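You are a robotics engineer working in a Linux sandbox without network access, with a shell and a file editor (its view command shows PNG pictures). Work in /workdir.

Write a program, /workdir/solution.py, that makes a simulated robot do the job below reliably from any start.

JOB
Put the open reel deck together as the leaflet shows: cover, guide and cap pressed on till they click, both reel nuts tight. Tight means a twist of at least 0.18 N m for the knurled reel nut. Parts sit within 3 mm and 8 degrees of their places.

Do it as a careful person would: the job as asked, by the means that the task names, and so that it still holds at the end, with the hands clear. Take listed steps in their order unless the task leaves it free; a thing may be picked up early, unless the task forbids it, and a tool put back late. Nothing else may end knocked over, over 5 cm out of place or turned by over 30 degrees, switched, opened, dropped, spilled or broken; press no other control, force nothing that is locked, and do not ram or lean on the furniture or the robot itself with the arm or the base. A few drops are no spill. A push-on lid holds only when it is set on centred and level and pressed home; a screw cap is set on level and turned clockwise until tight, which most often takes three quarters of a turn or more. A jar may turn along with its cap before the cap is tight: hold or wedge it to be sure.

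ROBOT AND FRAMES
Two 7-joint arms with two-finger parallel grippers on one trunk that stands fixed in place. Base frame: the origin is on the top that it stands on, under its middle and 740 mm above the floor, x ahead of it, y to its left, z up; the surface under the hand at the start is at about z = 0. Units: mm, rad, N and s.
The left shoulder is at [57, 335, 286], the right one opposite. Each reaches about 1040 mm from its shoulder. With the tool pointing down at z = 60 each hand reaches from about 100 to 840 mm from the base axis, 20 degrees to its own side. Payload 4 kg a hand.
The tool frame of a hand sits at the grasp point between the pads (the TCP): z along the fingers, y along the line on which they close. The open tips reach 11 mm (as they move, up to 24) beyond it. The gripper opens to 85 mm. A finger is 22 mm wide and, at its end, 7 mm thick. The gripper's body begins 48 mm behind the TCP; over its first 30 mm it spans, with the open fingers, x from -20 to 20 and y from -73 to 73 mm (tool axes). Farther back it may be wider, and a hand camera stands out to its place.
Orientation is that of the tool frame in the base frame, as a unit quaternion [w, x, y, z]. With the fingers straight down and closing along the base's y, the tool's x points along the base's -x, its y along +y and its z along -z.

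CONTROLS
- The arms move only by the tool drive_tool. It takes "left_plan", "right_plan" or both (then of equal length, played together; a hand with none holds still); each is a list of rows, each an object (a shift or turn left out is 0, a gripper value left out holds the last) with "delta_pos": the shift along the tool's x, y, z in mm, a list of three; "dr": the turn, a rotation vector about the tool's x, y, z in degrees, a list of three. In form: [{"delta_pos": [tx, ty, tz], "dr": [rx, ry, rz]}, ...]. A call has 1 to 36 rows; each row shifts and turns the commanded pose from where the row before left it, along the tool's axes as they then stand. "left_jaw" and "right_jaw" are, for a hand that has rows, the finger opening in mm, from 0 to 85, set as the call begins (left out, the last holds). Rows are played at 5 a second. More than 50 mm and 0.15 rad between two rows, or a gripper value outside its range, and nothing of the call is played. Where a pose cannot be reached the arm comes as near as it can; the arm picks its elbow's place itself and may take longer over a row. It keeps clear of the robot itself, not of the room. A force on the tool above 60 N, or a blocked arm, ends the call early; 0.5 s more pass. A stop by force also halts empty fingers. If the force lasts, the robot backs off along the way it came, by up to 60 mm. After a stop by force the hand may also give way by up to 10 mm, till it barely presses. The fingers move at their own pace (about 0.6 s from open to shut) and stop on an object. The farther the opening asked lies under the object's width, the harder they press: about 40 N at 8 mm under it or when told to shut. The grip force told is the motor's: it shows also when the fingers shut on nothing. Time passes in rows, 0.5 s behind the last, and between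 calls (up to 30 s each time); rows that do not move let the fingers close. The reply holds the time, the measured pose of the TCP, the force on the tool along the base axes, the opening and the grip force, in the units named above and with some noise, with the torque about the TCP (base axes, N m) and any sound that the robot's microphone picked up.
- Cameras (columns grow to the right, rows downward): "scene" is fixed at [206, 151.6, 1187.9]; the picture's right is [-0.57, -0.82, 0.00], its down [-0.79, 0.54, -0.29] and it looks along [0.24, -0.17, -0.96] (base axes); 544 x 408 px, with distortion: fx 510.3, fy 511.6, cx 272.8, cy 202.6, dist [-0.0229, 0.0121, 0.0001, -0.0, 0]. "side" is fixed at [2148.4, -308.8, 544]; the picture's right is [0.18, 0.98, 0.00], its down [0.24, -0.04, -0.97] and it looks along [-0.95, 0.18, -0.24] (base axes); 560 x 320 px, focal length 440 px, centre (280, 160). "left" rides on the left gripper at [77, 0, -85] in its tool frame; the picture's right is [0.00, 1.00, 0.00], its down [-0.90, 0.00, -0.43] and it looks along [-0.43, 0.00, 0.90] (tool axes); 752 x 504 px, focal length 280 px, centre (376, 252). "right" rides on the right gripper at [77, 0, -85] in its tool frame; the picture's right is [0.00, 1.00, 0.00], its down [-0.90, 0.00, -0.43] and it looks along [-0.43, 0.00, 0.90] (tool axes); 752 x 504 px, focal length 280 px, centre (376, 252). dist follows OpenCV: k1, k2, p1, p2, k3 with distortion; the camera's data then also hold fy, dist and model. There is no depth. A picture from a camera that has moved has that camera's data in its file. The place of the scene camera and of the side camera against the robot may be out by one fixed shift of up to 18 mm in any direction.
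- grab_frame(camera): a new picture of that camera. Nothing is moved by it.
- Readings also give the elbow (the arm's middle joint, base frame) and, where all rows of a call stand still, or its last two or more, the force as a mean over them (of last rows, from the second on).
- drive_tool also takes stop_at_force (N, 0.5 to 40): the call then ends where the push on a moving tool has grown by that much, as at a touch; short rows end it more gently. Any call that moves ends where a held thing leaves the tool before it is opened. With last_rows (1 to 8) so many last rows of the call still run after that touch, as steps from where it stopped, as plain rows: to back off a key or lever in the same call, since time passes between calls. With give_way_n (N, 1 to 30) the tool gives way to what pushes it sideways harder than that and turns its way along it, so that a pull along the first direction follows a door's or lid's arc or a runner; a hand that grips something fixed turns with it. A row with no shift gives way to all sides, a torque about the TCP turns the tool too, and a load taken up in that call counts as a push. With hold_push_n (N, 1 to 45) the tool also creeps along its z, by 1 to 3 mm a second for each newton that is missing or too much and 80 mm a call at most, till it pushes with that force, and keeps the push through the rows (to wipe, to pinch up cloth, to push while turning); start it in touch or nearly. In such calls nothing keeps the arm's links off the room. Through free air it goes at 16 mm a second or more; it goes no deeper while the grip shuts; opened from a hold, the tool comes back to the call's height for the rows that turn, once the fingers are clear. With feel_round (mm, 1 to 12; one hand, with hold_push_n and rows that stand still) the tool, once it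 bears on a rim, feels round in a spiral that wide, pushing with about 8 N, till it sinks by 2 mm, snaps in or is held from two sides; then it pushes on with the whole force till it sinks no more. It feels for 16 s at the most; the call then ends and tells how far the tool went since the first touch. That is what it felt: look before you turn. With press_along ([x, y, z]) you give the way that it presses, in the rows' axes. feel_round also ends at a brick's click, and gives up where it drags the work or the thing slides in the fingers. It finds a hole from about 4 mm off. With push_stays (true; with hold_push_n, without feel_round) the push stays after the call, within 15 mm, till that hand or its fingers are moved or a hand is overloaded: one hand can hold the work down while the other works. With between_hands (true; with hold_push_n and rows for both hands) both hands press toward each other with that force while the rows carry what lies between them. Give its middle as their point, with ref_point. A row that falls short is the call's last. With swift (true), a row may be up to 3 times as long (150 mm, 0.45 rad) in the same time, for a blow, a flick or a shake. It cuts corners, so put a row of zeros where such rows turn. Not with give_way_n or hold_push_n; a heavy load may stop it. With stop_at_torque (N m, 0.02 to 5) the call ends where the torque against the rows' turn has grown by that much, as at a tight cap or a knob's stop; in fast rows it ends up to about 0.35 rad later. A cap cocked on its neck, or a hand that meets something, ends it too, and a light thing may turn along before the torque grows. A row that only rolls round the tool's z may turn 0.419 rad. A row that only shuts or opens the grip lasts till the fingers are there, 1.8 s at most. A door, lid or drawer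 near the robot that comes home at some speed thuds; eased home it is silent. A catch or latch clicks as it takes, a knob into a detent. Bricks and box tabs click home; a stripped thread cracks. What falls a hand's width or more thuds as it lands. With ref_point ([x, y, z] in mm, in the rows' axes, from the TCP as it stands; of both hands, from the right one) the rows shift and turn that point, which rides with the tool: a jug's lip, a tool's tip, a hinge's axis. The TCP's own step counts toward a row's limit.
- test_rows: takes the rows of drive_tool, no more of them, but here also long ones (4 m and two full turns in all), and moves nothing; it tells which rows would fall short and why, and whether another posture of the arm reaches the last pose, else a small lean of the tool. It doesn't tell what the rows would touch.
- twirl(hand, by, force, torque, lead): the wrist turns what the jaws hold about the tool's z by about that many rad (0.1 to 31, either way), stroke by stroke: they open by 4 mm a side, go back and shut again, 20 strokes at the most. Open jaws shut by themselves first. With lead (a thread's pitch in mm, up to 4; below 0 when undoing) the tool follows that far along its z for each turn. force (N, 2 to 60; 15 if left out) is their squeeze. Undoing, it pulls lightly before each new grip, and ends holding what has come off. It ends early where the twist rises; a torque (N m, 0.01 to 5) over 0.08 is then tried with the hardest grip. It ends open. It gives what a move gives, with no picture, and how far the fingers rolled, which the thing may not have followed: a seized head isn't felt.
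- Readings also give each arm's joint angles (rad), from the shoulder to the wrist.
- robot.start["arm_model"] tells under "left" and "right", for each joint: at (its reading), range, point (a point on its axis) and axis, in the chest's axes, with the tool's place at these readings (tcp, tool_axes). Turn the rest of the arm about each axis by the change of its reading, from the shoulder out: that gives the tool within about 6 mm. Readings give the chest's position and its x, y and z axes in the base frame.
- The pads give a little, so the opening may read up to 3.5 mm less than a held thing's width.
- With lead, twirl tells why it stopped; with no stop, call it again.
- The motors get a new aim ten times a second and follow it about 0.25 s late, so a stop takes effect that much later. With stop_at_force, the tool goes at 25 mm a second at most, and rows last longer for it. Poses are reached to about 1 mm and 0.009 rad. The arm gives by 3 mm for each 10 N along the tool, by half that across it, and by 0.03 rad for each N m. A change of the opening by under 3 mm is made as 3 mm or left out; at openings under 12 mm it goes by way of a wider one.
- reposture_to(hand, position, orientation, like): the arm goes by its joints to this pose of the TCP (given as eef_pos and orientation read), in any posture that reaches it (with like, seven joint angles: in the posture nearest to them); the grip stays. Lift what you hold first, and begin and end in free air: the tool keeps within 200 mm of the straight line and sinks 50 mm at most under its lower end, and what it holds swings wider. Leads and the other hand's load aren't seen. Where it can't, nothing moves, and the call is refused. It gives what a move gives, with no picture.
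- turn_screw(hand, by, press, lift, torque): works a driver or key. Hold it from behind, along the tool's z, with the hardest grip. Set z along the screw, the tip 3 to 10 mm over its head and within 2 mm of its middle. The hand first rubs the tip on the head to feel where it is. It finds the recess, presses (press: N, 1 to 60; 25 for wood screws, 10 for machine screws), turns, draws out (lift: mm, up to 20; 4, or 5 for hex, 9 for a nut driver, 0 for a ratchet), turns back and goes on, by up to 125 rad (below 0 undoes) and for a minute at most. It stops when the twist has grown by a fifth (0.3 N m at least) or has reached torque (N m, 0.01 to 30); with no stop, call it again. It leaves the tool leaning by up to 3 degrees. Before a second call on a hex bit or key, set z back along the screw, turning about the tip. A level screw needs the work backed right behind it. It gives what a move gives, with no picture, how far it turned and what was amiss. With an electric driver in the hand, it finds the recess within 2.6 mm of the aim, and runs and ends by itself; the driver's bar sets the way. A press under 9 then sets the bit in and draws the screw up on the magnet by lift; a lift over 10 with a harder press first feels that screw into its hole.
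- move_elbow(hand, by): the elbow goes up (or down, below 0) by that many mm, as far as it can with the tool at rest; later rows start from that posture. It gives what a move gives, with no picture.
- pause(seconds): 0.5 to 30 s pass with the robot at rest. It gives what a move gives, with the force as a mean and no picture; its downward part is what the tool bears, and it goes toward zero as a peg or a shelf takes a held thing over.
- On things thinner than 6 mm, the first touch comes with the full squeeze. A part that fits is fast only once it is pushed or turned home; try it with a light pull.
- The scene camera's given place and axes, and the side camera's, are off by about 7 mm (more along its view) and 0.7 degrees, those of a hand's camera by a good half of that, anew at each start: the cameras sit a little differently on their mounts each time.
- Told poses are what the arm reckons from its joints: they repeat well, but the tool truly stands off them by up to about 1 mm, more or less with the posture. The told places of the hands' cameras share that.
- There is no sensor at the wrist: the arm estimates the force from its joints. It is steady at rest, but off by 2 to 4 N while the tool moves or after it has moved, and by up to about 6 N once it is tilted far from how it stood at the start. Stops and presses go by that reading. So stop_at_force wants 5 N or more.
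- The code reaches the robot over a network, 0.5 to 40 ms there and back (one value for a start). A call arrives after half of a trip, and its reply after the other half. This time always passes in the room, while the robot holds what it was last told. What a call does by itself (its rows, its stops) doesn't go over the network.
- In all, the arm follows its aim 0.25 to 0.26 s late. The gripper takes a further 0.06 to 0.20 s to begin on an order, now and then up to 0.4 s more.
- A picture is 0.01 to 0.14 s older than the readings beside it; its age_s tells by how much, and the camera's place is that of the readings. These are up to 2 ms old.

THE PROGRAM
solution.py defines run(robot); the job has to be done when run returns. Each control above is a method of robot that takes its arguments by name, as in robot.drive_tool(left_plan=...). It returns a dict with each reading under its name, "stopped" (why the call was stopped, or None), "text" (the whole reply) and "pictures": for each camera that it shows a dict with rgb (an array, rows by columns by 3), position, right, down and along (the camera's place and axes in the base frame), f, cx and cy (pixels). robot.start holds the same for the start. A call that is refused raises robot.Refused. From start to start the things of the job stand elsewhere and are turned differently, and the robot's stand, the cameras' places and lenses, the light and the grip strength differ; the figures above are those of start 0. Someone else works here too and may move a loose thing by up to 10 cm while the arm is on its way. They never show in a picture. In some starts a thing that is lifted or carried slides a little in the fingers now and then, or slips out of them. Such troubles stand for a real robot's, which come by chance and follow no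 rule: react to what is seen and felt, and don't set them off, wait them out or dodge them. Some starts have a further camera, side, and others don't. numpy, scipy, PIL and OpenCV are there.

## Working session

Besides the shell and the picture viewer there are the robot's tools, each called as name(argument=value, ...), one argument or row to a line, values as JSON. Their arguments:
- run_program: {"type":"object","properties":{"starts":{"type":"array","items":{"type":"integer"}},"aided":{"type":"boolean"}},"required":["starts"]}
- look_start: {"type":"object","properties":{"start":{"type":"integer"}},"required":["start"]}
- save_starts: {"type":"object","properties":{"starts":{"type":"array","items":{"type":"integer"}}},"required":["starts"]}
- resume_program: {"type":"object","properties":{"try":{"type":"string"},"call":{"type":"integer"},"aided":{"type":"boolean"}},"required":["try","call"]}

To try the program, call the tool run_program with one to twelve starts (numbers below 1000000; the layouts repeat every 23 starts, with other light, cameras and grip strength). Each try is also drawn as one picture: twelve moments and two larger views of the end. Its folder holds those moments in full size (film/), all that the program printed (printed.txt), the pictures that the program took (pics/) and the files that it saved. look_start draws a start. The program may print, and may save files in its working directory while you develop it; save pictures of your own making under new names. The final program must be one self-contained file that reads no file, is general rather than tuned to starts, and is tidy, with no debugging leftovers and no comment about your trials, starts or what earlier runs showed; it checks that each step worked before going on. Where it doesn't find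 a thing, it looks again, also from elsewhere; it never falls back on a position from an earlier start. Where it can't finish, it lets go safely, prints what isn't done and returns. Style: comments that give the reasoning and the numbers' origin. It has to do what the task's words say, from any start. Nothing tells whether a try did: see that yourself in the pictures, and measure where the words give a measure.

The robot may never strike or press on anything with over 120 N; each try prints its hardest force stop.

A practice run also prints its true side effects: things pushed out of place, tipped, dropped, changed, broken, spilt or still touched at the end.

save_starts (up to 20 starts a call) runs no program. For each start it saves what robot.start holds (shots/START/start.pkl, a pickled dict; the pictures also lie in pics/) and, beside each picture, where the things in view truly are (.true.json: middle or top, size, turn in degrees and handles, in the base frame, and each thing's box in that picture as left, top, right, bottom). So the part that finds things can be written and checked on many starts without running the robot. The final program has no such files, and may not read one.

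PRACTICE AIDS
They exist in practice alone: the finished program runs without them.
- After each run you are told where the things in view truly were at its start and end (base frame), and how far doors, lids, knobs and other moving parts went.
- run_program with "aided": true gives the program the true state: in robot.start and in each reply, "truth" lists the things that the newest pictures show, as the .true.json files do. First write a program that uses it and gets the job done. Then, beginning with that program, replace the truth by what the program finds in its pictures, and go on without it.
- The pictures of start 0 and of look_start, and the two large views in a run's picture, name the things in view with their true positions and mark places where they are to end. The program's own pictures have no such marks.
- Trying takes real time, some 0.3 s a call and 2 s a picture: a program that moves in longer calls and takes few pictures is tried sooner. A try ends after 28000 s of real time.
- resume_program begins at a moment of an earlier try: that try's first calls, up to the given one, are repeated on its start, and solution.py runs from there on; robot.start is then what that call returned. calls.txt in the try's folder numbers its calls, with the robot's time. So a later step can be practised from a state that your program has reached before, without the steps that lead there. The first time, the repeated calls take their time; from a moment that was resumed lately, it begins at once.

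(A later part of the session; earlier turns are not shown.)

```bash
cd /workdir; python3 -c "
import json,glob
from PIL import Image
for s in range(23):
    T={}
    for f in glob.glob(f'shots/{s}/pics/*.true.json'):
        for t in json.load(open(f))['things']:
            T[(t['name'],tuple(t['centre']))]=t
    print('==',s, [f.split('_')[-1] for f in glob.glob(f'shots/{s}/pics/*.png')])
    for k,t in sorted(T.items()):
        print('  ',t['name'],t['centre'],t.get('size'),t.get('yaw'),t.get('tilt'),t.get('foot_top_z'), {a:b for a,b in t.items() if a not in ('name','centre','size','yaw','tilt','foot_top_z','box','corners','top_z')} or '') if 'synth' not in t['name'] else None
" | head -330
mkdir -p v; python3 -c "
from PIL import Image
for g in range(4):
    M=Image.new('RGB',(544*3,408*2))
    for i in range(6):
        s=g*6+i
        if s>22: break
        M.paste(Image.open(f'shots/{s}/pics/000_scene.png'),(544*(i%3),408*(i//3)))
    M.save(f'v/m{g}.png')
"
```

```text
== 0 ['scene.png', 'left.png', 'right.png', 'side.png']
   brass tape guide [161.0, -346.0, 9.0] [24.0, 24.0, 18.0] -63.0 0 [0.0, 18.0] 
   empty red reel [680.0, 268.0, 50.0] [127.0, 125.0, 12.0] 68.0 0 [44.0, 56.0] 
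   head cover [775.0, 211.0, 21.0] [71.0, 35.0, 24.0] -29.0 0 [9.0, 33.0] 
   knurled reel nut [441.0, -225.0, 18.0] [28.0, 28.0, 17.0] -28.0 0 [9.0, 26.0] 
   knurled reel nut [690.0, 153.0, 18.0] [28.0, 28.0, 17.0] 20.0 0 [9.0, 26.0] 
   open reel deck [507.0, 26.0, 53.0] [330.0, 254.0, 106.0] 43.0 0 [0.0, 106.0] 
   reel board [297.0, -198.0, 27.0] [190.0, 310.0, 54.0] 53.0 0 [0.0, 54.0] 
   reel platter [171.0, -179.0, 16.0] [52.0, 52.0, 14.0] -50.0 0 [9.0, 23.0] 
   reel platter [794.0, 301.0, 15.0] [52.0, 52.0, 14.0] 114.0 18 [-3.0, 32.0] 
   roller cap [242.0, -339.0, 7.0] [19.0, 19.0, 13.0] 40.0 0 [0.0, 13.0] 
   rubber pinch roller [918.0, 243.0, 7.0] [26.0, 26.0, 14.0] 91.0 0 [0.0, 14.0] 
   silver tape reel [237.0, -153.0, 50.0] [127.0, 125.0, 12.0] 33.0 0 [44.0, 56.0] 
== 1 ['scene.png', 'left.png', 'right.png', 'side.png']
   brass tape guide [272.0, -409.0, 18.0] [24.0, 24.0, 18.0] 83.0 0 [9.0, 27.0] 
   empty red reel [606.0, 242.0, 50.0] [127.0, 125.0, 12.0] 66.0 0 [44.0, 56.0] 
   head cover [721.0, 277.0, 19.0] [71.0, 35.0, 24.0] -24.0 14 [0.0, 38.0] 
   knurled reel nut [95.0, -251.0, 18.0] [28.0, 28.0, 17.0] 133.0 0 [9.0, 26.0] 
   knurled reel nut [847.0, 245.0, 9.0] [28.0, 28.0, 17.0] 77.0 0 [0.0, 17.0] 
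   open reel deck [448.0, -15.0, 53.0] [330.0, 254.0, 106.0] 51.0 0 [0.0, 106.0] 
   reel board [223.0, -253.0, 27.0] [190.0, 310.0, 54.0] 49.0 0 [0.0, 54.0] 
   reel deck leaflet [195.0, 205.0, 133.0] [420.0, 193.0, 265.0] 45.0 0 [0.0, 265.0] 
   reel platter [168.0, -337.0, 15.0] [52.0, 52.0, 14.0] 156.0 19 [-2.0, 32.0] 
   reel platter [586.0, 311.0, 16.0] [52.0, 52.0, 14.0] 44.0 0 [9.0, 23.0] 
   roller board [660.0, 190.0, 27.0] [190.0, 310.0, 54.0] 46.0 0 [0.0, 54.0] 
   roller cap [415.0, -279.0, 7.0] [19.0, 19.0, 13.0] 55.0 0 [0.0, 13.0] 
   rubber pinch roller [720.0, 86.0, 16.0] [26.0, 26.0, 14.0] 38.0 0 [9.0, 23.0] 
   silver tape reel [167.0, -203.0, 50.0] [127.0, 125.0, 12.0] 29.0 0 [44.0, 56.0] 
== 2 ['scene.png', 'left.png', 'right.png', 'side.png']
   brass tape guide [281.0, -429.0, 9.0] [24.0, 24.0, 18.0] -169.0 0 [0.0, 18.0] 
   empty red reel [654.0, 279.0, 50.0] [127.0, 125.0, 12.0] 65.0 0 [44.0, 56.0] 
   head cover [810.0, 140.0, 21.0] [71.0, 35.0, 24.0] -156.0 0 [9.0, 33.0] 
   knurled reel nut [474.0, -233.0, 9.0] [28.0, 28.0, 17.0] 110.0 0 [0.0, 17.0] 
   knurled reel nut [584.0, 342.0, 9.0] [28.0, 28.0, 17.0] 19.0 0 [0.0, 17.0] 
   open reel deck [465.0, 3.0, 53.0] [330.0, 254.0, 106.0] 44.0 0 [0.0, 106.0] 
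   reel board [248.0, -224.0, 27.0] [190.0, 310.0, 54.0] 45.0 0 [0.0, 54.0] 
   reel deck leaflet [237.0, 260.0, 133.0] [420.0, 193.0, 265.0] 49.0 0 [0.0, 265.0] 
   reel platter [313.0, -191.0, 16.0] [52.0, 52.0, 14.0] 88.0 0 [9.0, 23.0] 
   reel platter [871.0, 291.0, 7.0] [52.0, 52.0, 14.0] 100.0 0 [0.0, 14.0] 
   roller cap [232.0, -339.0, 16.0] [19.0, 19.0, 13.0] 135.0 0 [9.0, 22.0] 
   rubber pinch roller [631.0, 175.0, 16.0] [26.0, 26.0, 14.0] -170.0 0 [9.0, 23.0] 
   silver tape reel [195.0, -171.0, 50.0] [127.0, 125.0, 12.0] 25.0 0 [44.0, 56.0] 
== 3 ['scene.png', 'left.png', 'right.png', 'side.png']
   brass tape guide [375.0, -213.0, 18.0] [24.0, 24.0, 18.0] -171.0 0 [9.0, 27.0] 
   empty red reel [647.0, 283.0, 50.0] [127.0, 125.0, 12.0] 64.0 0 [44.0, 56.0] 
   head cover [883.0, 243.0, 12.0] [71.0, 35.0, 24.0] -50.0 0 [0.0, 24.0] 
   knurled reel nut [425.0, -233.0, 18.0] [28.0, 28.0, 17.0] 41.0 0 [9.0, 26.0] 
   knurled reel nut [779.0, 372.0, 9.0] [28.0, 28.0, 17.0] 45.0 0 [0.0, 17.0] 
   open reel deck [487.0, 19.0, 53.0] [330.0, 254.0, 106.0] 47.0 0 [0.0, 106.0] 
   reel board [296.0, -225.0, 27.0] [190.0, 310.0, 54.0] 41.0 0 [0.0, 54.0] 
   reel deck leaflet [227.0, 255.0, 133.0] [420.0, 193.0, 265.0] 45.0 0 [0.0, 265.0] 
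   reel platter [309.0, -377.0, 16.0] [52.0, 52.0, 14.0] 117.0 0 [9.0, 23.0] 
   reel platter [638.0, 183.0, 16.0] [52.0, 52.0, 14.0] 31.0 0 [9.0, 23.0] 
   roller board [699.0, 229.0, 27.0] [190.0, 310.0, 54.0] 44.0 0 [0.0, 54.0] 
   roller cap [279.0, -93.0, 16.0] [19.0, 19.0, 13.0] -13.0 0 [9.0, 22.0] 
   rubber pinch roller [590.0, 347.0, 13.0] [26.0, 26.0, 14.0] 9.0 38 [-3.0, 30.0] 
   silver tape reel [246.0, -168.0, 50.0] [127.0, 125.0, 12.0] 21.0 0 [44.0, 56.0] 
== 4 ['scene.png', 'left.png', 'right.png', 'side.png']
   brass tape guide [254.0, -91.0, 18.0] [24.0, 24.0, 18.0] -49.0 0 [9.0, 27.0] 
   empty red reel [651.0, 281.0, 50.0] [127.0, 125.0, 12.0] 64.0 0 [44.0, 56.0] 
   head cover [686.0, 172.0, 21.0] [71.0, 35.0, 24.0] -160.0 0 [9.0, 33.0] 
   knurled reel nut [300.0, -162.0, 18.0] [28.0, 28.0, 17.0] 92.0 0 [9.0, 26.0] 
   knurled reel nut [877.0, 216.0, 9.0] [28.0, 28.0, 17.0] -105.0 0 [0.0, 17.0] 
   open reel deck [489.0, -1.0, 53.0] [330.0, 254.0, 106.0] 36.0 0 [0.0, 106.0] 
   reel board [264.0, -222.0, 27.0] [190.0, 310.0, 54.0] 47.0 0 [0.0, 54.0] 
   reel deck leaflet [256.0, 258.0, 133.0] [420.0, 193.0, 265.0] 46.0 0 [0.0, 265.0] 
   reel platter [203.0, -321.0, 12.0] [52.0, 52.0, 14.0] 162.0 12 [-2.0, 26.0] 
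   reel platter [808.0, 286.0, 12.0] [52.0, 52.0, 14.0] 31.0 12 [-1.0, 25.0] 
   roller board [704.0, 227.0, 27.0] [190.0, 310.0, 54.0] 44.0 0 [0.0, 54.0] 
   roller cap [410.0, -274.0, 16.0] [19.0, 19.0, 13.0] -65.0 0 [9.0, 22.0] 
   rubber pinch roller [559.0, 295.0, 16.0] [26.0, 26.0, 14.0] -18.0 0 [9.0, 23.0] 
   silver tape reel [209.0, -171.0, 50.0] [127.0, 125.0, 12.0] 27.0 0 [44.0, 56.0] 
== 5 ['scene.png', 'left.png', 'right.png', 'side.png']
   brass tape guide [402.0, -240.0, 18.0] [24.0, 24.0, 18.0] 37.0 0 [9.0, 27.0] 
   empty red reel [627.0, 276.0, 50.0] [127.0, 125.0, 12.0] 63.0 0 [44.0, 56.0] 
   head cover [709.0, 337.0, 20.0] [71.0, 35.0, 24.0] 70.0 12 [0.0, 40.0] 
   knurled reel nut [313.0, -393.0, 14.0] [28.0, 28.0, 17.0] -93.0 26 [-3.0, 30.0] 
   knurled reel nut [755.0, 227.0, 18.0] [28.0, 28.0, 17.0] -102.0 0 [9.0, 26.0] 
   open reel deck [489.0, -10.0, 53.0] [330.0, 254.0, 106.0] 49.0 0 [0.0, 106.0] 
   reel board [271.0, -212.0, 27.0] [190.0, 310.0, 54.0] 41.0 0 [0.0, 54.0] 
   reel deck leaflet [234.0, 249.0, 133.0] [420.0, 193.0, 265.0] 48.0 0 [0.0, 265.0] 
   reel platter [249.0, -311.0, 16.0] [52.0, 52.0, 14.0] -136.0 0 [9.0, 23.0] 
   reel platter [792.0, 378.0, 7.0] [52.0, 52.0, 14.0] 60.0 0 [0.0, 14.0] 
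   roller board [677.0, 221.0, 27.0] [190.0, 310.0, 54.0] 43.0 0 [0.0, 54.0] 
   roller cap [188.0, -367.0, 7.0] [19.0, 19.0, 13.0] 53.0 0 [0.0, 13.0] 
   rubber pinch roller [897.0, 218.0, 7.0] [26.0, 26.0, 14.0] 49.0 0 [0.0, 14.0] 
   silver tape reel [222.0, -155.0, 50.0] [127.0, 125.0, 12.0] 21.0 0 [44.0, 56.0] 
== 6 ['scene.png', 'left.png', 'right.png', 'side.png']
   brass tape guide [403.0, -183.0, 12.0] [24.0, 24.0, 18.0] -53.0 90 [-2.0, 26.0] 
   empty red reel [650.0, 271.0, 50.0] [127.0, 125.0, 12.0] 67.0 0 [44.0, 56.0] 
   head cover [673.0, 160.0, 21.0] [71.0, 35.0, 24.0] 96.0 0 [9.0, 33.0] 
   knurled reel nut [269.0, -100.0, 18.0] [28.0, 28.0, 17.0] -56.0 0 [9.0, 26.0] 
   knurled reel nut [850.0, 355.0, 9.0] [28.0, 28.0, 17.0] 58.0 0 [0.0, 17.0] 
   open reel deck [482.0, 22.0, 53.0] [330.0, 254.0, 106.0] 40.0 0 [0.0, 106.0] 
   reel board [293.0, -223.0, 27.0] [190.0, 310.0, 54.0] 39.0 0 [0.0, 54.0] 
   reel deck leaflet [263.0, 244.0, 133.0] [420.0, 193.0, 265.0] 57.0 0 [0.0, 265.0] 
   reel platter [328.0, -298.0, 16.0] [52.0, 52.0, 14.0] 58.0 0 [9.0, 23.0] 
   reel platter [770.0, 263.0, 16.0] [52.0, 52.0, 14.0] 168.0 0 [9.0, 23.0] 
   roller board [705.0, 220.0, 27.0] [190.0, 310.0, 54.0] 47.0 0 [0.0, 54.0] 
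   roller cap [326.0, -384.0, 16.0] [19.0, 19.0, 13.0] -142.0 0 [9.0, 22.0] 
   rubber pinch roller [775.0, 129.0, 16.0] [26.0, 26.0, 14.0] 64.0 0 [9.0, 23.0] 
   silver tape reel [246.0, -165.0, 50.0] [127.0, 125.0, 12.0] 19.0 0 [44.0, 56.0] 
== 7 ['scene.png', 'left.png', 'right.png', 'side.png']
   brass tape guide [260.0, -86.0, 18.0] [24.0, 24.0, 18.0] -83.0 0 [9.0, 27.0] 
   empty red reel [647.0, 299.0, 50.0] [127.0, 125.0, 12.0] 63.0 0 [44.0, 56.0] 
   head cover [634.0, 393.0, 21.0] [71.0, 35.0, 24.0] 161.0 0 [9.0, 33.0] 
   knurled reel nut [380.0, -315.0, 14.0] [28.0, 28.0, 17.0] -3.0 30 [-3.0, 32.0] 
   knurled reel nut [758.0, 52.0, 9.0] [28.0, 28.0, 17.0] 126.0 0 [0.0, 17.0] 
   open reel deck [501.0, 5.0, 53.0] [330.0, 254.0, 106.0] 49.0 0 [0.0, 106.0] 
   reel board [280.0, -186.0, 27.0] [190.0, 310.0, 54.0] 43.0 0 [0.0, 54.0] 
   reel deck leaflet [258.0, 229.0, 133.0] [420.0, 193.0, 265.0] 47.0 0 [0.0, 265.0] 
   reel platter [325.0, -209.0, 16.0] [52.0, 52.0, 14.0] 36.0 0 [9.0, 23.0] 
   reel platter [775.0, 324.0, 13.0] [52.0, 52.0, 14.0] -122.0 13 [-1.0, 27.0] 
   roller board [698.0, 245.0, 27.0] [190.0, 310.0, 54.0] 43.0 0 [0.0, 54.0] 
   roller cap [147.0, -179.0, 16.0] [19.0, 19.0, 13.0] -120.0 0 [9.0, 22.0] 
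   rubber pinch roller [800.0, 129.0, 16.0] [26.0, 26.0, 14.0] -14.0 0 [9.0, 23.0] 
   silver tape reel [229.0, -130.0, 50.0] [127.0, 125.0, 12.0] 23.0 0 [44.0, 56.0] 
== 8 ['scene.png', 'left.png', 'right.png', 'side.png']
   brass tape guide [233.0, -87.0, 18.0] [24.0, 24.0, 18.0] -70.0 0 [9.0, 27.0] 
   empty red reel [632.0, 274.0, 50.0] [127.0, 125.0, 12.0] 66.0 0 [44.0, 56.0] 
   head cover [601.0, 360.0, 21.0] [71.0, 35.0, 24.0] -29.0 13 [0.0, 41.0] 
   knurled reel nut [364.0, -336.0, 18.0] [28.0, 28.0, 17.0] -144.0 0 [9.0, 26.0] 
   knurled reel nut [596.0, 202.0, 18.0] [28.0, 28.0, 17.0] 148.0 0 [9.0, 26.0] 
   open reel deck [484.0, 4.0, 53.0] [330.0, 254.0, 106.0] 40.0 0 [0.0, 106.0] 
   reel board [269.0, -228.0, 27.0] [190.0, 310.0, 54.0] 49.0 0 [0.0, 54.0] 
   reel deck leaflet [263.0, 262.0, 133.0] [420.0, 193.0, 265.0] 52.0 0 [0.0, 265.0] 
   reel platter [296.0, -259.0, 16.0] [52.0, 52.0, 14.0] 179.0 0 [9.0, 23.0] 
   reel platter [787.0, 376.0, 7.0] [52.0, 52.0, 14.0] -123.0 0 [0.0, 14.0] 
   roller board [686.0, 221.0, 27.0] [190.0, 310.0, 54.0] 46.0 0 [0.0, 54.0] 
   roller cap [377.0, -237.0, 16.0] [19.0, 19.0, 13.0] 69.0 0 [9.0, 22.0] 
   rubber pinch roller [788.0, 119.0, 16.0] [26.0, 26.0, 14.0] 49.0 0 [9.0, 23.0] 
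   silver tape reel [213.0, -178.0, 50.0] [127.0, 125.0, 12.0] 29.0 0 [44.0, 56.0] 
== 9 ['scene.png', 'left.png', 'right.png', 'side.png']
   brass tape guide [200.0, -47.0, 14.0] [24.0, 24.0, 18.0] -97.0 28 [-2.0, 30.0] 
   empty red reel [663.0, 291.0, 50.0] [127.0, 125.0, 12.0] 67.0 0 [44.0, 56.0] 
   head cover [785.0, 79.0, 20.0] [71.0, 35.0, 24.0] -45.0 14 [0.0, 41.0] 
   knurled reel nut [125.0, -126.0, 14.0] [28.0, 28.0, 17.0] 119.0 32 [-2.0, 31.0] 
   knurled reel nut [554.0, 233.0, 9.0] [28.0, 28.0, 17.0] -95.0 0 [0.0, 17.0] 
   open reel deck [472.0, 13.0, 53.0] [330.0, 254.0, 106.0] 51.0 0 [0.0, 106.0] 
   reel board [269.0, -212.0, 27.0] [190.0, 310.0, 54.0] 45.0 0 [0.0, 54.0] 
   reel deck leaflet [261.0, 236.0, 133.0] [420.0, 193.0, 265.0] 42.0 0 [0.0, 265.0] 
   reel platter [158.0, -296.0, 7.0] [52.0, 52.0, 14.0] 161.0 0 [0.0, 14.0] 
   reel platter [655.0, 376.0, 16.0] [52.0, 52.0, 14.0] 30.0 0 [9.0, 23.0] 
   roller board [718.0, 240.0, 27.0] [190.0, 310.0, 54.0] 47.0 0 [0.0, 54.0] 
   roller cap [378.0, -228.0, 16.0] [19.0, 19.0, 13.0] 137.0 0 [9.0, 22.0] 
   rubber pinch roller [703.0, 131.0, 16.0] [26.0, 26.0, 14.0] -9.0 0 [9.0, 23.0] 
   silver tape reel [216.0, -159.0, 50.0] [127.0, 125.0, 12.0] 25.0 0 [44.0, 56.0] 
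== 10 ['scene.png', 'left.png', 'right.png', 'side.png']
   brass tape guide [350.0, -147.0, 12.0] [24.0, 24.0, 18.0] -58.0 90 [-2.0, 26.0] 
   empty red reel [662.0, 297.0, 50.0] [127.0, 125.0, 12.0] 61.0 0 [44.0, 56.0] 
   head cover [825.0, 121.0, 19.0] [71.0, 35.0, 24.0] 116.0 11 [0.0, 39.0] 
   knurled reel nut [337.0, -254.0, 18.0] [28.0, 28.0, 17.0] 154.0 0 [9.0, 26.0] 
   knurled reel nut [728.0, 29.0, 9.0] [28.0, 28.0, 17.0] -28.0 0 [0.0, 17.0] 
   open reel deck [477.0, 18.0, 53.0] [330.0, 254.0, 106.0] 45.0 0 [0.0, 106.0] 
   reel board [262.0, -223.0, 27.0] [190.0, 310.0, 54.0] 43.0 0 [0.0, 54.0] 
   reel deck leaflet [251.0, 240.0, 133.0] [420.0, 193.0, 265.0] 42.0 0 [0.0, 265.0] 
   reel platter [219.0, -244.0, 16.0] [52.0, 52.0, 14.0] 134.0 0 [9.0, 23.0] 
   reel platter [750.0, 301.0, 16.0] [52.0, 52.0, 14.0] -157.0 0 [9.0, 23.0] 
   roller board [712.0, 240.0, 27.0] [190.0, 310.0, 54.0] 41.0 0 [0.0, 54.0] 
   roller cap [224.0, -69.0, 16.0] [19.0, 19.0, 13.0] 157.0 0 [9.0, 22.0] 
   rubber pinch roller [681.0, 166.0, 16.0] [26.0, 26.0, 14.0] 148.0 0 [9.0, 23.0] 
   silver tape reel [211.0, -168.0, 50.0] [127.0, 125.0, 12.0] 23.0 0 [44.0, 56.0] 
== 11 ['scene.png', 'left.png', 'right.png', 'side.png']
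   brass tape guide [253.0, -403.0, 9.0] [24.0, 24.0, 18.0] 157.0 0 [0.0, 18.0] 
   empty red reel [644.0, 277.0, 50.0] [127.0, 125.0, 12.0] 64.0 0 [44.0, 56.0] 
   head cover [594.0, 195.0, 21.0] [71.0, 35.0, 24.0] 170.0 0 [9.0, 33.0] 
   knurled reel nut [204.0, -245.0, 18.0] [28.0, 28.0, 17.0] 5.0 0 [9.0, 26.0] 
   knurled reel nut [735.0, 207.0, 18.0] [28.0, 28.0, 17.0] -38.0 0 [9.0, 26.0] 
   open reel deck [474.0, -2.0, 53.0] [330.0, 254.0, 106.0] 42.0 0 [0.0, 106.0] 
   reel board [258.0, -202.0, 27.0] [190.0, 310.0, 54.0] 44.0 0 [0.0, 54.0] 
   reel platter [341.0, -318.0, 16.0] [52.0, 52.0, 14.0] 74.0 0 [9.0, 23.0] 
   reel platter [834.0, 284.0, 7.0] [52.0, 52.0, 14.0] 69.0 0 [0.0, 14.0] 
   roller cap [289.0, -426.0, 7.0] [19.0, 19.0, 13.0] 132.0 0 [0.0, 13.0] 
   rubber pinch roller [661.0, 372.0, 16.0] [26.0, 26.0, 14.0] -28.0 0 [9.0, 23.0] 
   silver tape reel [206.0, -148.0, 50.0] [127.0, 125.0, 12.0] 24.0 0 [44.0, 56.0] 
== 12 ['scene.png', 'left.png', 'right.png', 'side.png']
   brass tape guide [319.0, -373.0, 18.0] [24.0, 24.0, 18.0] 178.0 0 [9.0, 27.0] 
   empty red reel [654.0, 279.0, 50.0] [127.0, 125.0, 12.0] 65.0 0 [44.0, 56.0] 
   head cover [633.0, 193.0, 21.0] [71.0, 35.0, 24.0] 110.0 0 [9.0, 33.0] 
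   knurled reel nut [439.0, -219.0, 9.0] [28.0, 28.0, 17.0] -177.0 0 [0.0, 17.0] 
   knurled reel nut [809.0, 348.0, 9.0] [28.0, 28.0, 17.0] 168.0 0 [0.0, 17.0] 
   open reel deck [504.0, 15.0, 53.0] [330.0, 254.0, 106.0] 44.0 0 [0.0, 106.0] 
   reel board [250.0, -226.0, 27.0] [190.0, 310.0, 54.0] 44.0 0 [0.0, 54.0] 
   reel deck leaflet [234.0, 245.0, 133.0] [420.0, 193.0, 265.0] 48.0 0 [0.0, 265.0] 
   reel platter [166.0, -282.0, 15.0] [52.0, 52.0, 14.0] 158.0 19 [-3.0, 33.0] 
   reel platter [898.0, 274.0, 7.0] [52.0, 52.0, 14.0] 154.0 0 [0.0, 14.0] 
   roller board [707.0, 226.0, 27.0] [190.0, 310.0, 54.0] 45.0 0 [0.0, 54.0] 
   roller cap [109.0, -151.0, 16.0] [19.0, 19.0, 13.0] 50.0 0 [9.0, 22.0] 
   rubber pinch roller [737.0, 294.0, 16.0] [26.0, 26.0, 14.0] 145.0 0 [9.0, 23.0] 
   silver tape reel [198.0, -172.0, 50.0] [127.0, 125.0, 12.0] 24.0 0 [44.0, 56.0] 
== 13 ['scene.png', 'left.png', 'right.png', 'side.png']
   brass tape guide [348.0, -274.0, 18.0] [24.0, 24.0, 18.0] 123.0 0 [9.0, 27.0] 
   empty red reel [619.0, 244.0, 50.0] [127.0, 125.0, 12.0] 65.0 0 [44.0, 56.0] 
   head cover [620.0, 121.0, 21.0] [71.0, 35.0, 24.0] -32.0 0 [9.0, 33.0] 
   knurled reel nut [153.0, -128.0, 18.0] [28.0, 28.0, 17.0] -143.0 0 [9.0, 26.0] 
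   knurled reel nut [847.0, 211.0, 9.0] [28.0, 28.0, 17.0] 16.0 0 [0.0, 17.0] 
   open reel deck [450.0, -49.0, 53.0] [330.0, 254.0, 106.0] 39.0 0 [0.0, 106.0] 
   reel platter [119.0, -249.0, 16.0] [52.0, 52.0, 14.0] 129.0 0 [9.0, 23.0] 
   reel platter [760.0, 351.0, 7.0] [52.0, 52.0, 14.0] 17.0 0 [0.0, 14.0] 
   roller cap [355.0, -320.0, 16.0] [19.0, 19.0, 13.0] 56.0 0 [9.0, 22.0] 
   rubber pinch roller [703.0, 256.0, 16.0] [26.0, 26.0, 14.0] 118.0 0 [9.0, 23.0] 
   silver tape reel [156.0, -196.0, 50.0] [127.0, 125.0, 12.0] 24.0 0 [44.0, 56.0] 
== 14 ['scene.png', 'left.png', 'right.png', 'side.png']
   brass tape guide [240.0, -254.0, 18.0] [24.0, 24.0, 18.0] 26.0 0 [9.0, 27.0] 
   empty red reel [654.0, 279.0, 50.0] [127.0, 125.0, 12.0] 65.0 0 [44.0, 56.0] 
   head cover [704.0, 154.0, 21.0] [71.0, 35.0, 24.0] -97.0 0 [9.0, 33.0] 
   knurled reel nut [281.0, -104.0, 14.0] [28.0, 28.0, 17.0] -51.0 27 [-1.0, 29.0] 
   knurled reel nut [832.0, 295.0, 9.0] [28.0, 28.0, 17.0] 60.0 0 [0.0, 17.0] 
   open reel deck [477.0, 18.0, 53.0] [330.0, 254.0, 106.0] 45.0 0 [0.0, 106.0] 
   reel board [257.0, -227.0, 27.0] [190.0, 310.0, 54.0] 45.0 0 [0.0, 54.0] 
   reel deck leaflet [254.0, 239.0, 133.0] [420.0, 193.0, 265.0] 52.0 0 [0.0, 265.0] 
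   reel platter [270.0, -397.0, 12.0] [52.0, 52.0, 14.0] 119.0 13 [-2.0, 27.0] 
   reel platter [728.0, 20.0, 7.0] [52.0, 52.0, 14.0] -90.0 0 [0.0, 14.0] 
   roller board [707.0, 226.0, 27.0] [190.0, 310.0, 54.0] 45.0 0 [0.0, 54.0] 
   roller cap [154.0, -296.0, 7.0] [19.0, 19.0, 13.0] 159.0 180 [0.0, 13.0] 
   rubber pinch roller [607.0, 215.0, 16.0] [26.0, 26.0, 14.0] 86.0 0 [9.0, 23.0] 
   silver tape reel [204.0, -174.0, 50.0] [127.0, 125.0, 12.0] 25.0 0 [44.0, 56.0] 
== 15 ['scene.png', 'left.png', 'right.png', 'side.png']
   brass tape guide [790.0, -370.0, 9.0] [24.0, 24.0, 18.0] -31.0 0 [0.0, 18.0] 
   empty red reel [216.0, 159.0, 50.0] [127.0, 125.0, 12.0] 155.0 0 [44.0, 56.0] 
   head cover [127.0, 157.0, 21.0] [71.0, 35.0, 24.0] 36.0 0 [9.0, 33.0] 
   knurled reel nut [163.0, 325.0, 9.0] [28.0, 28.0, 17.0] 10.0 0 [0.0, 17.0] 
   knurled reel nut [751.0, -158.0, 18.0] [28.0, 28.0, 17.0] 148.0 0 [9.0, 26.0] 
   open reel deck [477.0, -18.0, 53.0] [330.0, 254.0, 106.0] 135.0 0 [0.0, 106.0] 
   reel board [707.0, -210.0, 27.0] [190.0, 310.0, 54.0] 137.0 0 [0.0, 54.0] 
   reel deck leaflet [242.0, -256.0, 133.0] [420.0, 193.0, 265.0] 130.0 0 [0.0, 265.0] 
   reel platter [351.0, 154.0, 15.0] [52.0, 52.0, 14.0] 62.0 19 [-2.0, 32.0] 
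   reel platter [736.0, -60.0, 16.0] [52.0, 52.0, 14.0] -152.0 0 [9.0, 23.0] 
   roller board [269.0, 212.0, 27.0] [190.0, 310.0, 54.0] 135.0 0 [0.0, 54.0] 
   roller cap [864.0, -146.0, 16.0] [19.0, 19.0, 13.0] 56.0 0 [9.0, 22.0] 
   rubber pinch roller [310.0, 391.0, 13.0] [26.0, 26.0, 14.0] -99.0 36 [-2.0, 28.0] 
   silver tape reel [656.0, -265.0, 50.0] [127.0, 125.0, 12.0] 117.0 0 [44.0, 56.0] 
== 16 ['scene.png', 'left.png', 'right.png', 'side.png']
   brass tape guide [389.0, -172.0, 9.0] [24.0, 24.0, 18.0] -67.0 0 [0.0, 18.0] 
   empty red reel [654.0, 279.0, 50.0] [127.0, 125.0, 12.0] 65.0 0 [44.0, 56.0] 
   head cover [834.0, 139.0, 21.0] [71.0, 35.0, 24.0] -74.0 0 [9.0, 33.0] 
   knurled reel nut [257.0, -319.0, 18.0] [28.0, 28.0, 17.0] -19.0 0 [9.0, 26.0] 
   knurled reel nut [724.0, 116.0, 18.0] [28.0, 28.0, 17.0] 95.0 0 [9.0, 26.0] 
   open reel deck [500.0, 16.0, 53.0] [330.0, 254.0, 106.0] 48.0 0 [0.0, 106.0] 
   reel board [251.0, -203.0, 27.0] [190.0, 310.0, 54.0] 45.0 0 [0.0, 54.0] 
   reel deck leaflet [234.0, 226.0, 133.0] [420.0, 193.0, 265.0] 56.0 0 [0.0, 265.0] 
   reel platter [119.0, -175.0, 16.0] [52.0, 52.0, 14.0] 67.0 0 [9.0, 23.0] 
   reel platter [635.0, 352.0, 16.0] [52.0, 52.0, 14.0] 154.0 0 [9.0, 23.0] 
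   roller board [707.0, 226.0, 27.0] [190.0, 310.0, 54.0] 45.0 0 [0.0, 54.0] 
   roller cap [283.0, -102.0, 16.0] [19.0, 19.0, 13.0] 89.0 0 [9.0, 22.0] 
   rubber pinch roller [903.0, 283.0, 7.0] [26.0, 26.0, 14.0] 169.0 0 [0.0, 14.0] 
   silver tape reel [198.0, -150.0, 50.0] [127.0, 125.0, 12.0] 25.0 0 [44.0, 56.0] 
== 17 ['scene.png', 'left.png', 'right.png', 'side.png']
   brass tape guide [442.0, -250.0, 18.0] [24.0, 24.0, 18.0] 58.0 0 [9.0, 27.0] 
   empty red reel [654.0, 279.0, 50.0] [127.0, 125.0, 12.0] 65.0 0 [44.0, 56.0] 
   head cover [900.0, 190.0, 17.0] [71.0, 35.0, 24.0] -141.0 9 [0.0, 35.0] 
   knurled reel nut [364.0, -240.0, 18.0] [28.0, 28.0, 17.0] 62.0 0 [9.0, 26.0] 
   knurled reel nut [688.0, 131.0, 18.0] [28.0, 28.0, 17.0] 166.0 0 [9.0, 26.0] 
   open reel deck [508.0, 12.0, 53.0] [330.0, 254.0, 106.0] 41.0 0 [0.0, 106.0] 
   reel board [277.0, -188.0, 27.0] [190.0, 310.0, 54.0] 38.0 0 [0.0, 54.0] 
   reel deck leaflet [267.0, 238.0, 133.0] [420.0, 193.0, 265.0] 40.0 0 [0.0, 265.0] 
   reel platter [312.0, -120.0, 16.0] [52.0, 52.0, 14.0] -99.0 0 [9.0, 23.0] 
   reel platter [824.0, 365.0, 7.0] [52.0, 52.0, 14.0] 34.0 0 [0.0, 14.0] 
   roller board [707.0, 226.0, 27.0] [190.0, 310.0, 54.0] 45.0 0 [0.0, 54.0] 
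   rubber pinch roller [725.0, 336.0, 16.0] [26.0, 26.0, 14.0] 30.0 0 [9.0, 23.0] 
   silver tape reel [231.0, -129.0, 50.0] [127.0, 125.0, 12.0] 18.0 0 [44.0, 56.0] 
== 18 ['scene.png', 'left.png', 'right.png', 'side.png']
   brass tape guide [380.0, -164.0, 12.0] [24.0, 24.0, 18.0] -51.0 89 [-5.0, 29.0] 
   empty red reel [674.0, 274.0, 50.0] [127.0, 125.0, 12.0] 63.0 0 [44.0, 56.0] 
   head cover [759.0, 328.0, 20.0] [71.0, 35.0, 24.0] 81.0 13 [0.0, 40.0] 
   knurled reel nut [169.0, -369.0, 9.0] [28.0, 28.0, 17.0] -116.0 0 [0.0, 17.0] 
   knurled reel nut [593.0, 234.0, 18.0] [28.0, 28.0, 17.0] 69.0 0 [9.0, 26.0] 
   open reel deck [496.0, 20.0, 53.0] [330.0, 254.0, 106.0] 48.0 0 [0.0, 106.0] 
   reel board [278.0, -222.0, 27.0] [190.0, 310.0, 54.0] 45.0 0 [0.0, 54.0] 
   reel platter [144.0, -188.0, 16.0] [52.0, 52.0, 14.0] 58.0 0 [9.0, 23.0] 
   reel platter [808.0, 260.0, 16.0] [52.0, 52.0, 14.0] -144.0 0 [9.0, 23.0] 
   roller cap [244.0, -306.0, 16.0] [19.0, 19.0, 13.0] -106.0 0 [9.0, 22.0] 
   rubber pinch roller [809.0, 169.0, 16.0] [26.0, 26.0, 14.0] -140.0 0 [9.0, 23.0] 
   silver tape reel [225.0, -169.0, 50.0] [127.0, 125.0, 12.0] 25.0 0 [44.0, 56.0] 
== 19 ['scene.png', 'left.png', 'right.png', 'side.png']
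   brass tape guide [325.0, -341.0, 18.0] [24.0, 24.0, 18.0] 0.0 0 [9.0, 27.0] 
   empty red reel [654.0, 279.0, 50.0] [127.0, 125.0, 12.0] 65.0 0 [44.0, 56.0] 
   head cover [907.0, 241.0, 12.0] [71.0, 35.0, 24.0] 116.0 0 [0.0, 24.0] 
   knurled reel nut [286.0, -307.0, 18.0] [28.0, 28.0, 17.0] -71.0 0 [9.0, 26.0] 
   knurled reel nut [689.0, 141.0, 18.0] [28.0, 28.0, 17.0] 146.0 0 [9.0, 26.0] 
   open reel deck [511.0, 12.0, 53.0] [330.0, 254.0, 106.0] 47.0 0 [0.0, 106.0] 
   reel board [280.0, -183.0, 27.0] [190.0, 310.0, 54.0] 44.0 0 [0.0, 54.0] 
   reel platter [152.0, -124.0, 16.0] [52.0, 52.0, 14.0] 99.0 0 [9.0, 23.0] 
   reel platter [760.0, 262.0, 16.0] [52.0, 52.0, 14.0] 170.0 0 [9.0, 23.0] 
   roller cap [333.0, -107.0, 16.0] [19.0, 19.0, 13.0] 5.0 0 [9.0, 22.0] 
   rubber pinch roller [825.0, 323.0, 7.0] [26.0, 26.0, 14.0] -73.0 0 [0.0, 14.0] 
   silver tape reel [229.0, -129.0, 50.0] [127.0, 125.0, 12.0] 24.0 0 [44.0, 56.0] 
== 20 ['scene.png', 'left.png', 'right.png', 'side.png']
   brass tape guide [619.0, -150.0, 12.0] [24.0, 24.0, 18.0] 58.0 90 [-2.0, 26.0] 
   empty red reel [223.0, 158.0, 50.0] [127.0, 125.0, 12.0] 155.0 0 [44.0, 56.0] 
   head cover [398.0, 315.0, 20.0] [71.0, 35.0, 24.0] 20.0 12 [0.0, 41.0] 
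   knurled reel nut [225.0, 334.0, 9.0] [28.0, 28.0, 17.0] 158.0 0 [0.0, 17.0] 
   knurled reel nut [741.0, -139.0, 18.0] [28.0, 28.0, 17.0] 72.0 0 [9.0, 26.0] 
   open reel deck [476.0, -10.0, 53.0] [330.0, 254.0, 106.0] 139.0 0 [0.0, 106.0] 
   reel board [715.0, -213.0, 27.0] [190.0, 310.0, 54.0] 139.0 0 [0.0, 54.0] 
   reel deck leaflet [230.0, -262.0, 133.0] [420.0, 193.0, 265.0] 134.0 0 [0.0, 265.0] 
   reel platter [133.0, 125.0, 14.0] [52.0, 52.0, 14.0] -50.0 17 [-1.0, 29.0] 
   reel platter [580.0, -227.0, 16.0] [52.0, 52.0, 14.0] 17.0 0 [9.0, 23.0] 
   roller board [276.0, 211.0, 27.0] [190.0, 310.0, 54.0] 135.0 0 [0.0, 54.0] 
   roller cap [800.0, -103.0, 16.0] [19.0, 19.0, 13.0] -79.0 0 [9.0, 22.0] 
   rubber pinch roller [359.0, 225.0, 16.0] [26.0, 26.0, 14.0] -26.0 0 [9.0, 23.0] 
   silver tape reel [666.0, -269.0, 50.0] [127.0, 125.0, 12.0] 119.0 0 [44.0, 56.0] 
== 21 ['scene.png', 'left.png', 'right.png', 'side.png']
   brass tape guide [404.0, -296.0, 18.0] [24.0, 24.0, 18.0] -145.0 0 [9.0, 27.0] 
   empty red reel [654.0, 279.0, 50.0] [127.0, 125.0, 12.0] 65.0 0 [44.0, 56.0] 
   head cover [660.0, 351.0, 21.0] [71.0, 35.0, 24.0] -172.0 0 [9.0, 33.0] 
   knurled reel nut [289.0, -63.0, 9.0] [28.0, 28.0, 17.0] 128.0 0 [0.0, 17.0] 
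   knurled reel nut [858.0, 138.0, 9.0] [28.0, 28.0, 17.0] -162.0 0 [0.0, 17.0] 
   open reel deck [509.0, 19.0, 53.0] [330.0, 254.0, 106.0] 46.0 0 [0.0, 106.0] 
   reel board [259.0, -223.0, 27.0] [190.0, 310.0, 54.0] 45.0 0 [0.0, 54.0] 
   reel deck leaflet [247.0, 235.0, 133.0] [420.0, 193.0, 265.0] 50.0 0 [0.0, 265.0] 
   reel platter [213.0, -315.0, 16.0] [52.0, 52.0, 14.0] -111.0 20 [-3.0, 34.0] 
   reel platter [782.0, 359.0, 7.0] [52.0, 52.0, 14.0] -9.0 0 [0.0, 14.0] 
   roller board [707.0, 226.0, 27.0] [190.0, 310.0, 54.0] 45.0 0 [0.0, 54.0] 
   roller cap [300.0, -296.0, 16.0] [19.0, 19.0, 13.0] -126.0 0 [9.0, 22.0] 
   rubber pinch roller [774.0, 100.0, 16.0] [26.0, 26.0, 14.0] 20.0 0 [9.0, 23.0] 
   silver tape reel [206.0, -170.0, 50.0] [127.0, 125.0, 12.0] 25.0 0 [44.0, 56.0] 
== 22 ['scene.png', 'left.png', 'right.png', 'side.png']
   brass tape guide [344.0, -122.0, 12.0] [24.0, 24.0, 18.0] 137.0 90 [-2.0, 27.0] 
   empty red reel [654.0, 279.0, 50.0] [127.0, 125.0, 12.0] 65.0 0 [44.0, 56.0] 
   head cover [781.0, 65.0, 19.0] [71.0, 35.0, 24.0] -92.0 11 [0.0, 38.0] 
   knurled reel nut [221.0, -85.0, 18.0] [28.0, 28.0, 17.0] -50.0 0 [9.0, 26.0] 
   knurled reel nut [722.0, 128.0, 18.0] [28.0, 28.0, 17.0] -78.0 0 [9.0, 26.0] 
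   open reel deck [489.0, 27.0, 53.0] [330.0, 254.0, 106.0] 50.0 0 [0.0, 106.0] 
   reel board [266.0, -201.0, 27.0] [190.0, 310.0, 54.0] 46.0 0 [0.0, 54.0] 
   reel deck leaflet [218.0, 239.0, 133.0] [420.0, 193.0, 265.0] 39.0 0 [0.0, 265.0] 
   reel platter [258.0, -336.0, 14.0] [52.0, 52.0, 14.0] 171.0 17 [-3.0, 31.0] 
   reel platter [778.0, 321.0, 12.0] [52.0, 52.0, 14.0] 34.0 11 [-1.0, 24.0] 
   roller board [707.0, 226.0, 27.0] [190.0, 310.0, 54.0] 45.0 0 [0.0, 54.0] 
   roller cap [152.0, -301.0, 7.0] [19.0, 19.0, 13.0] -66.0 0 [0.0, 13.0] 
```

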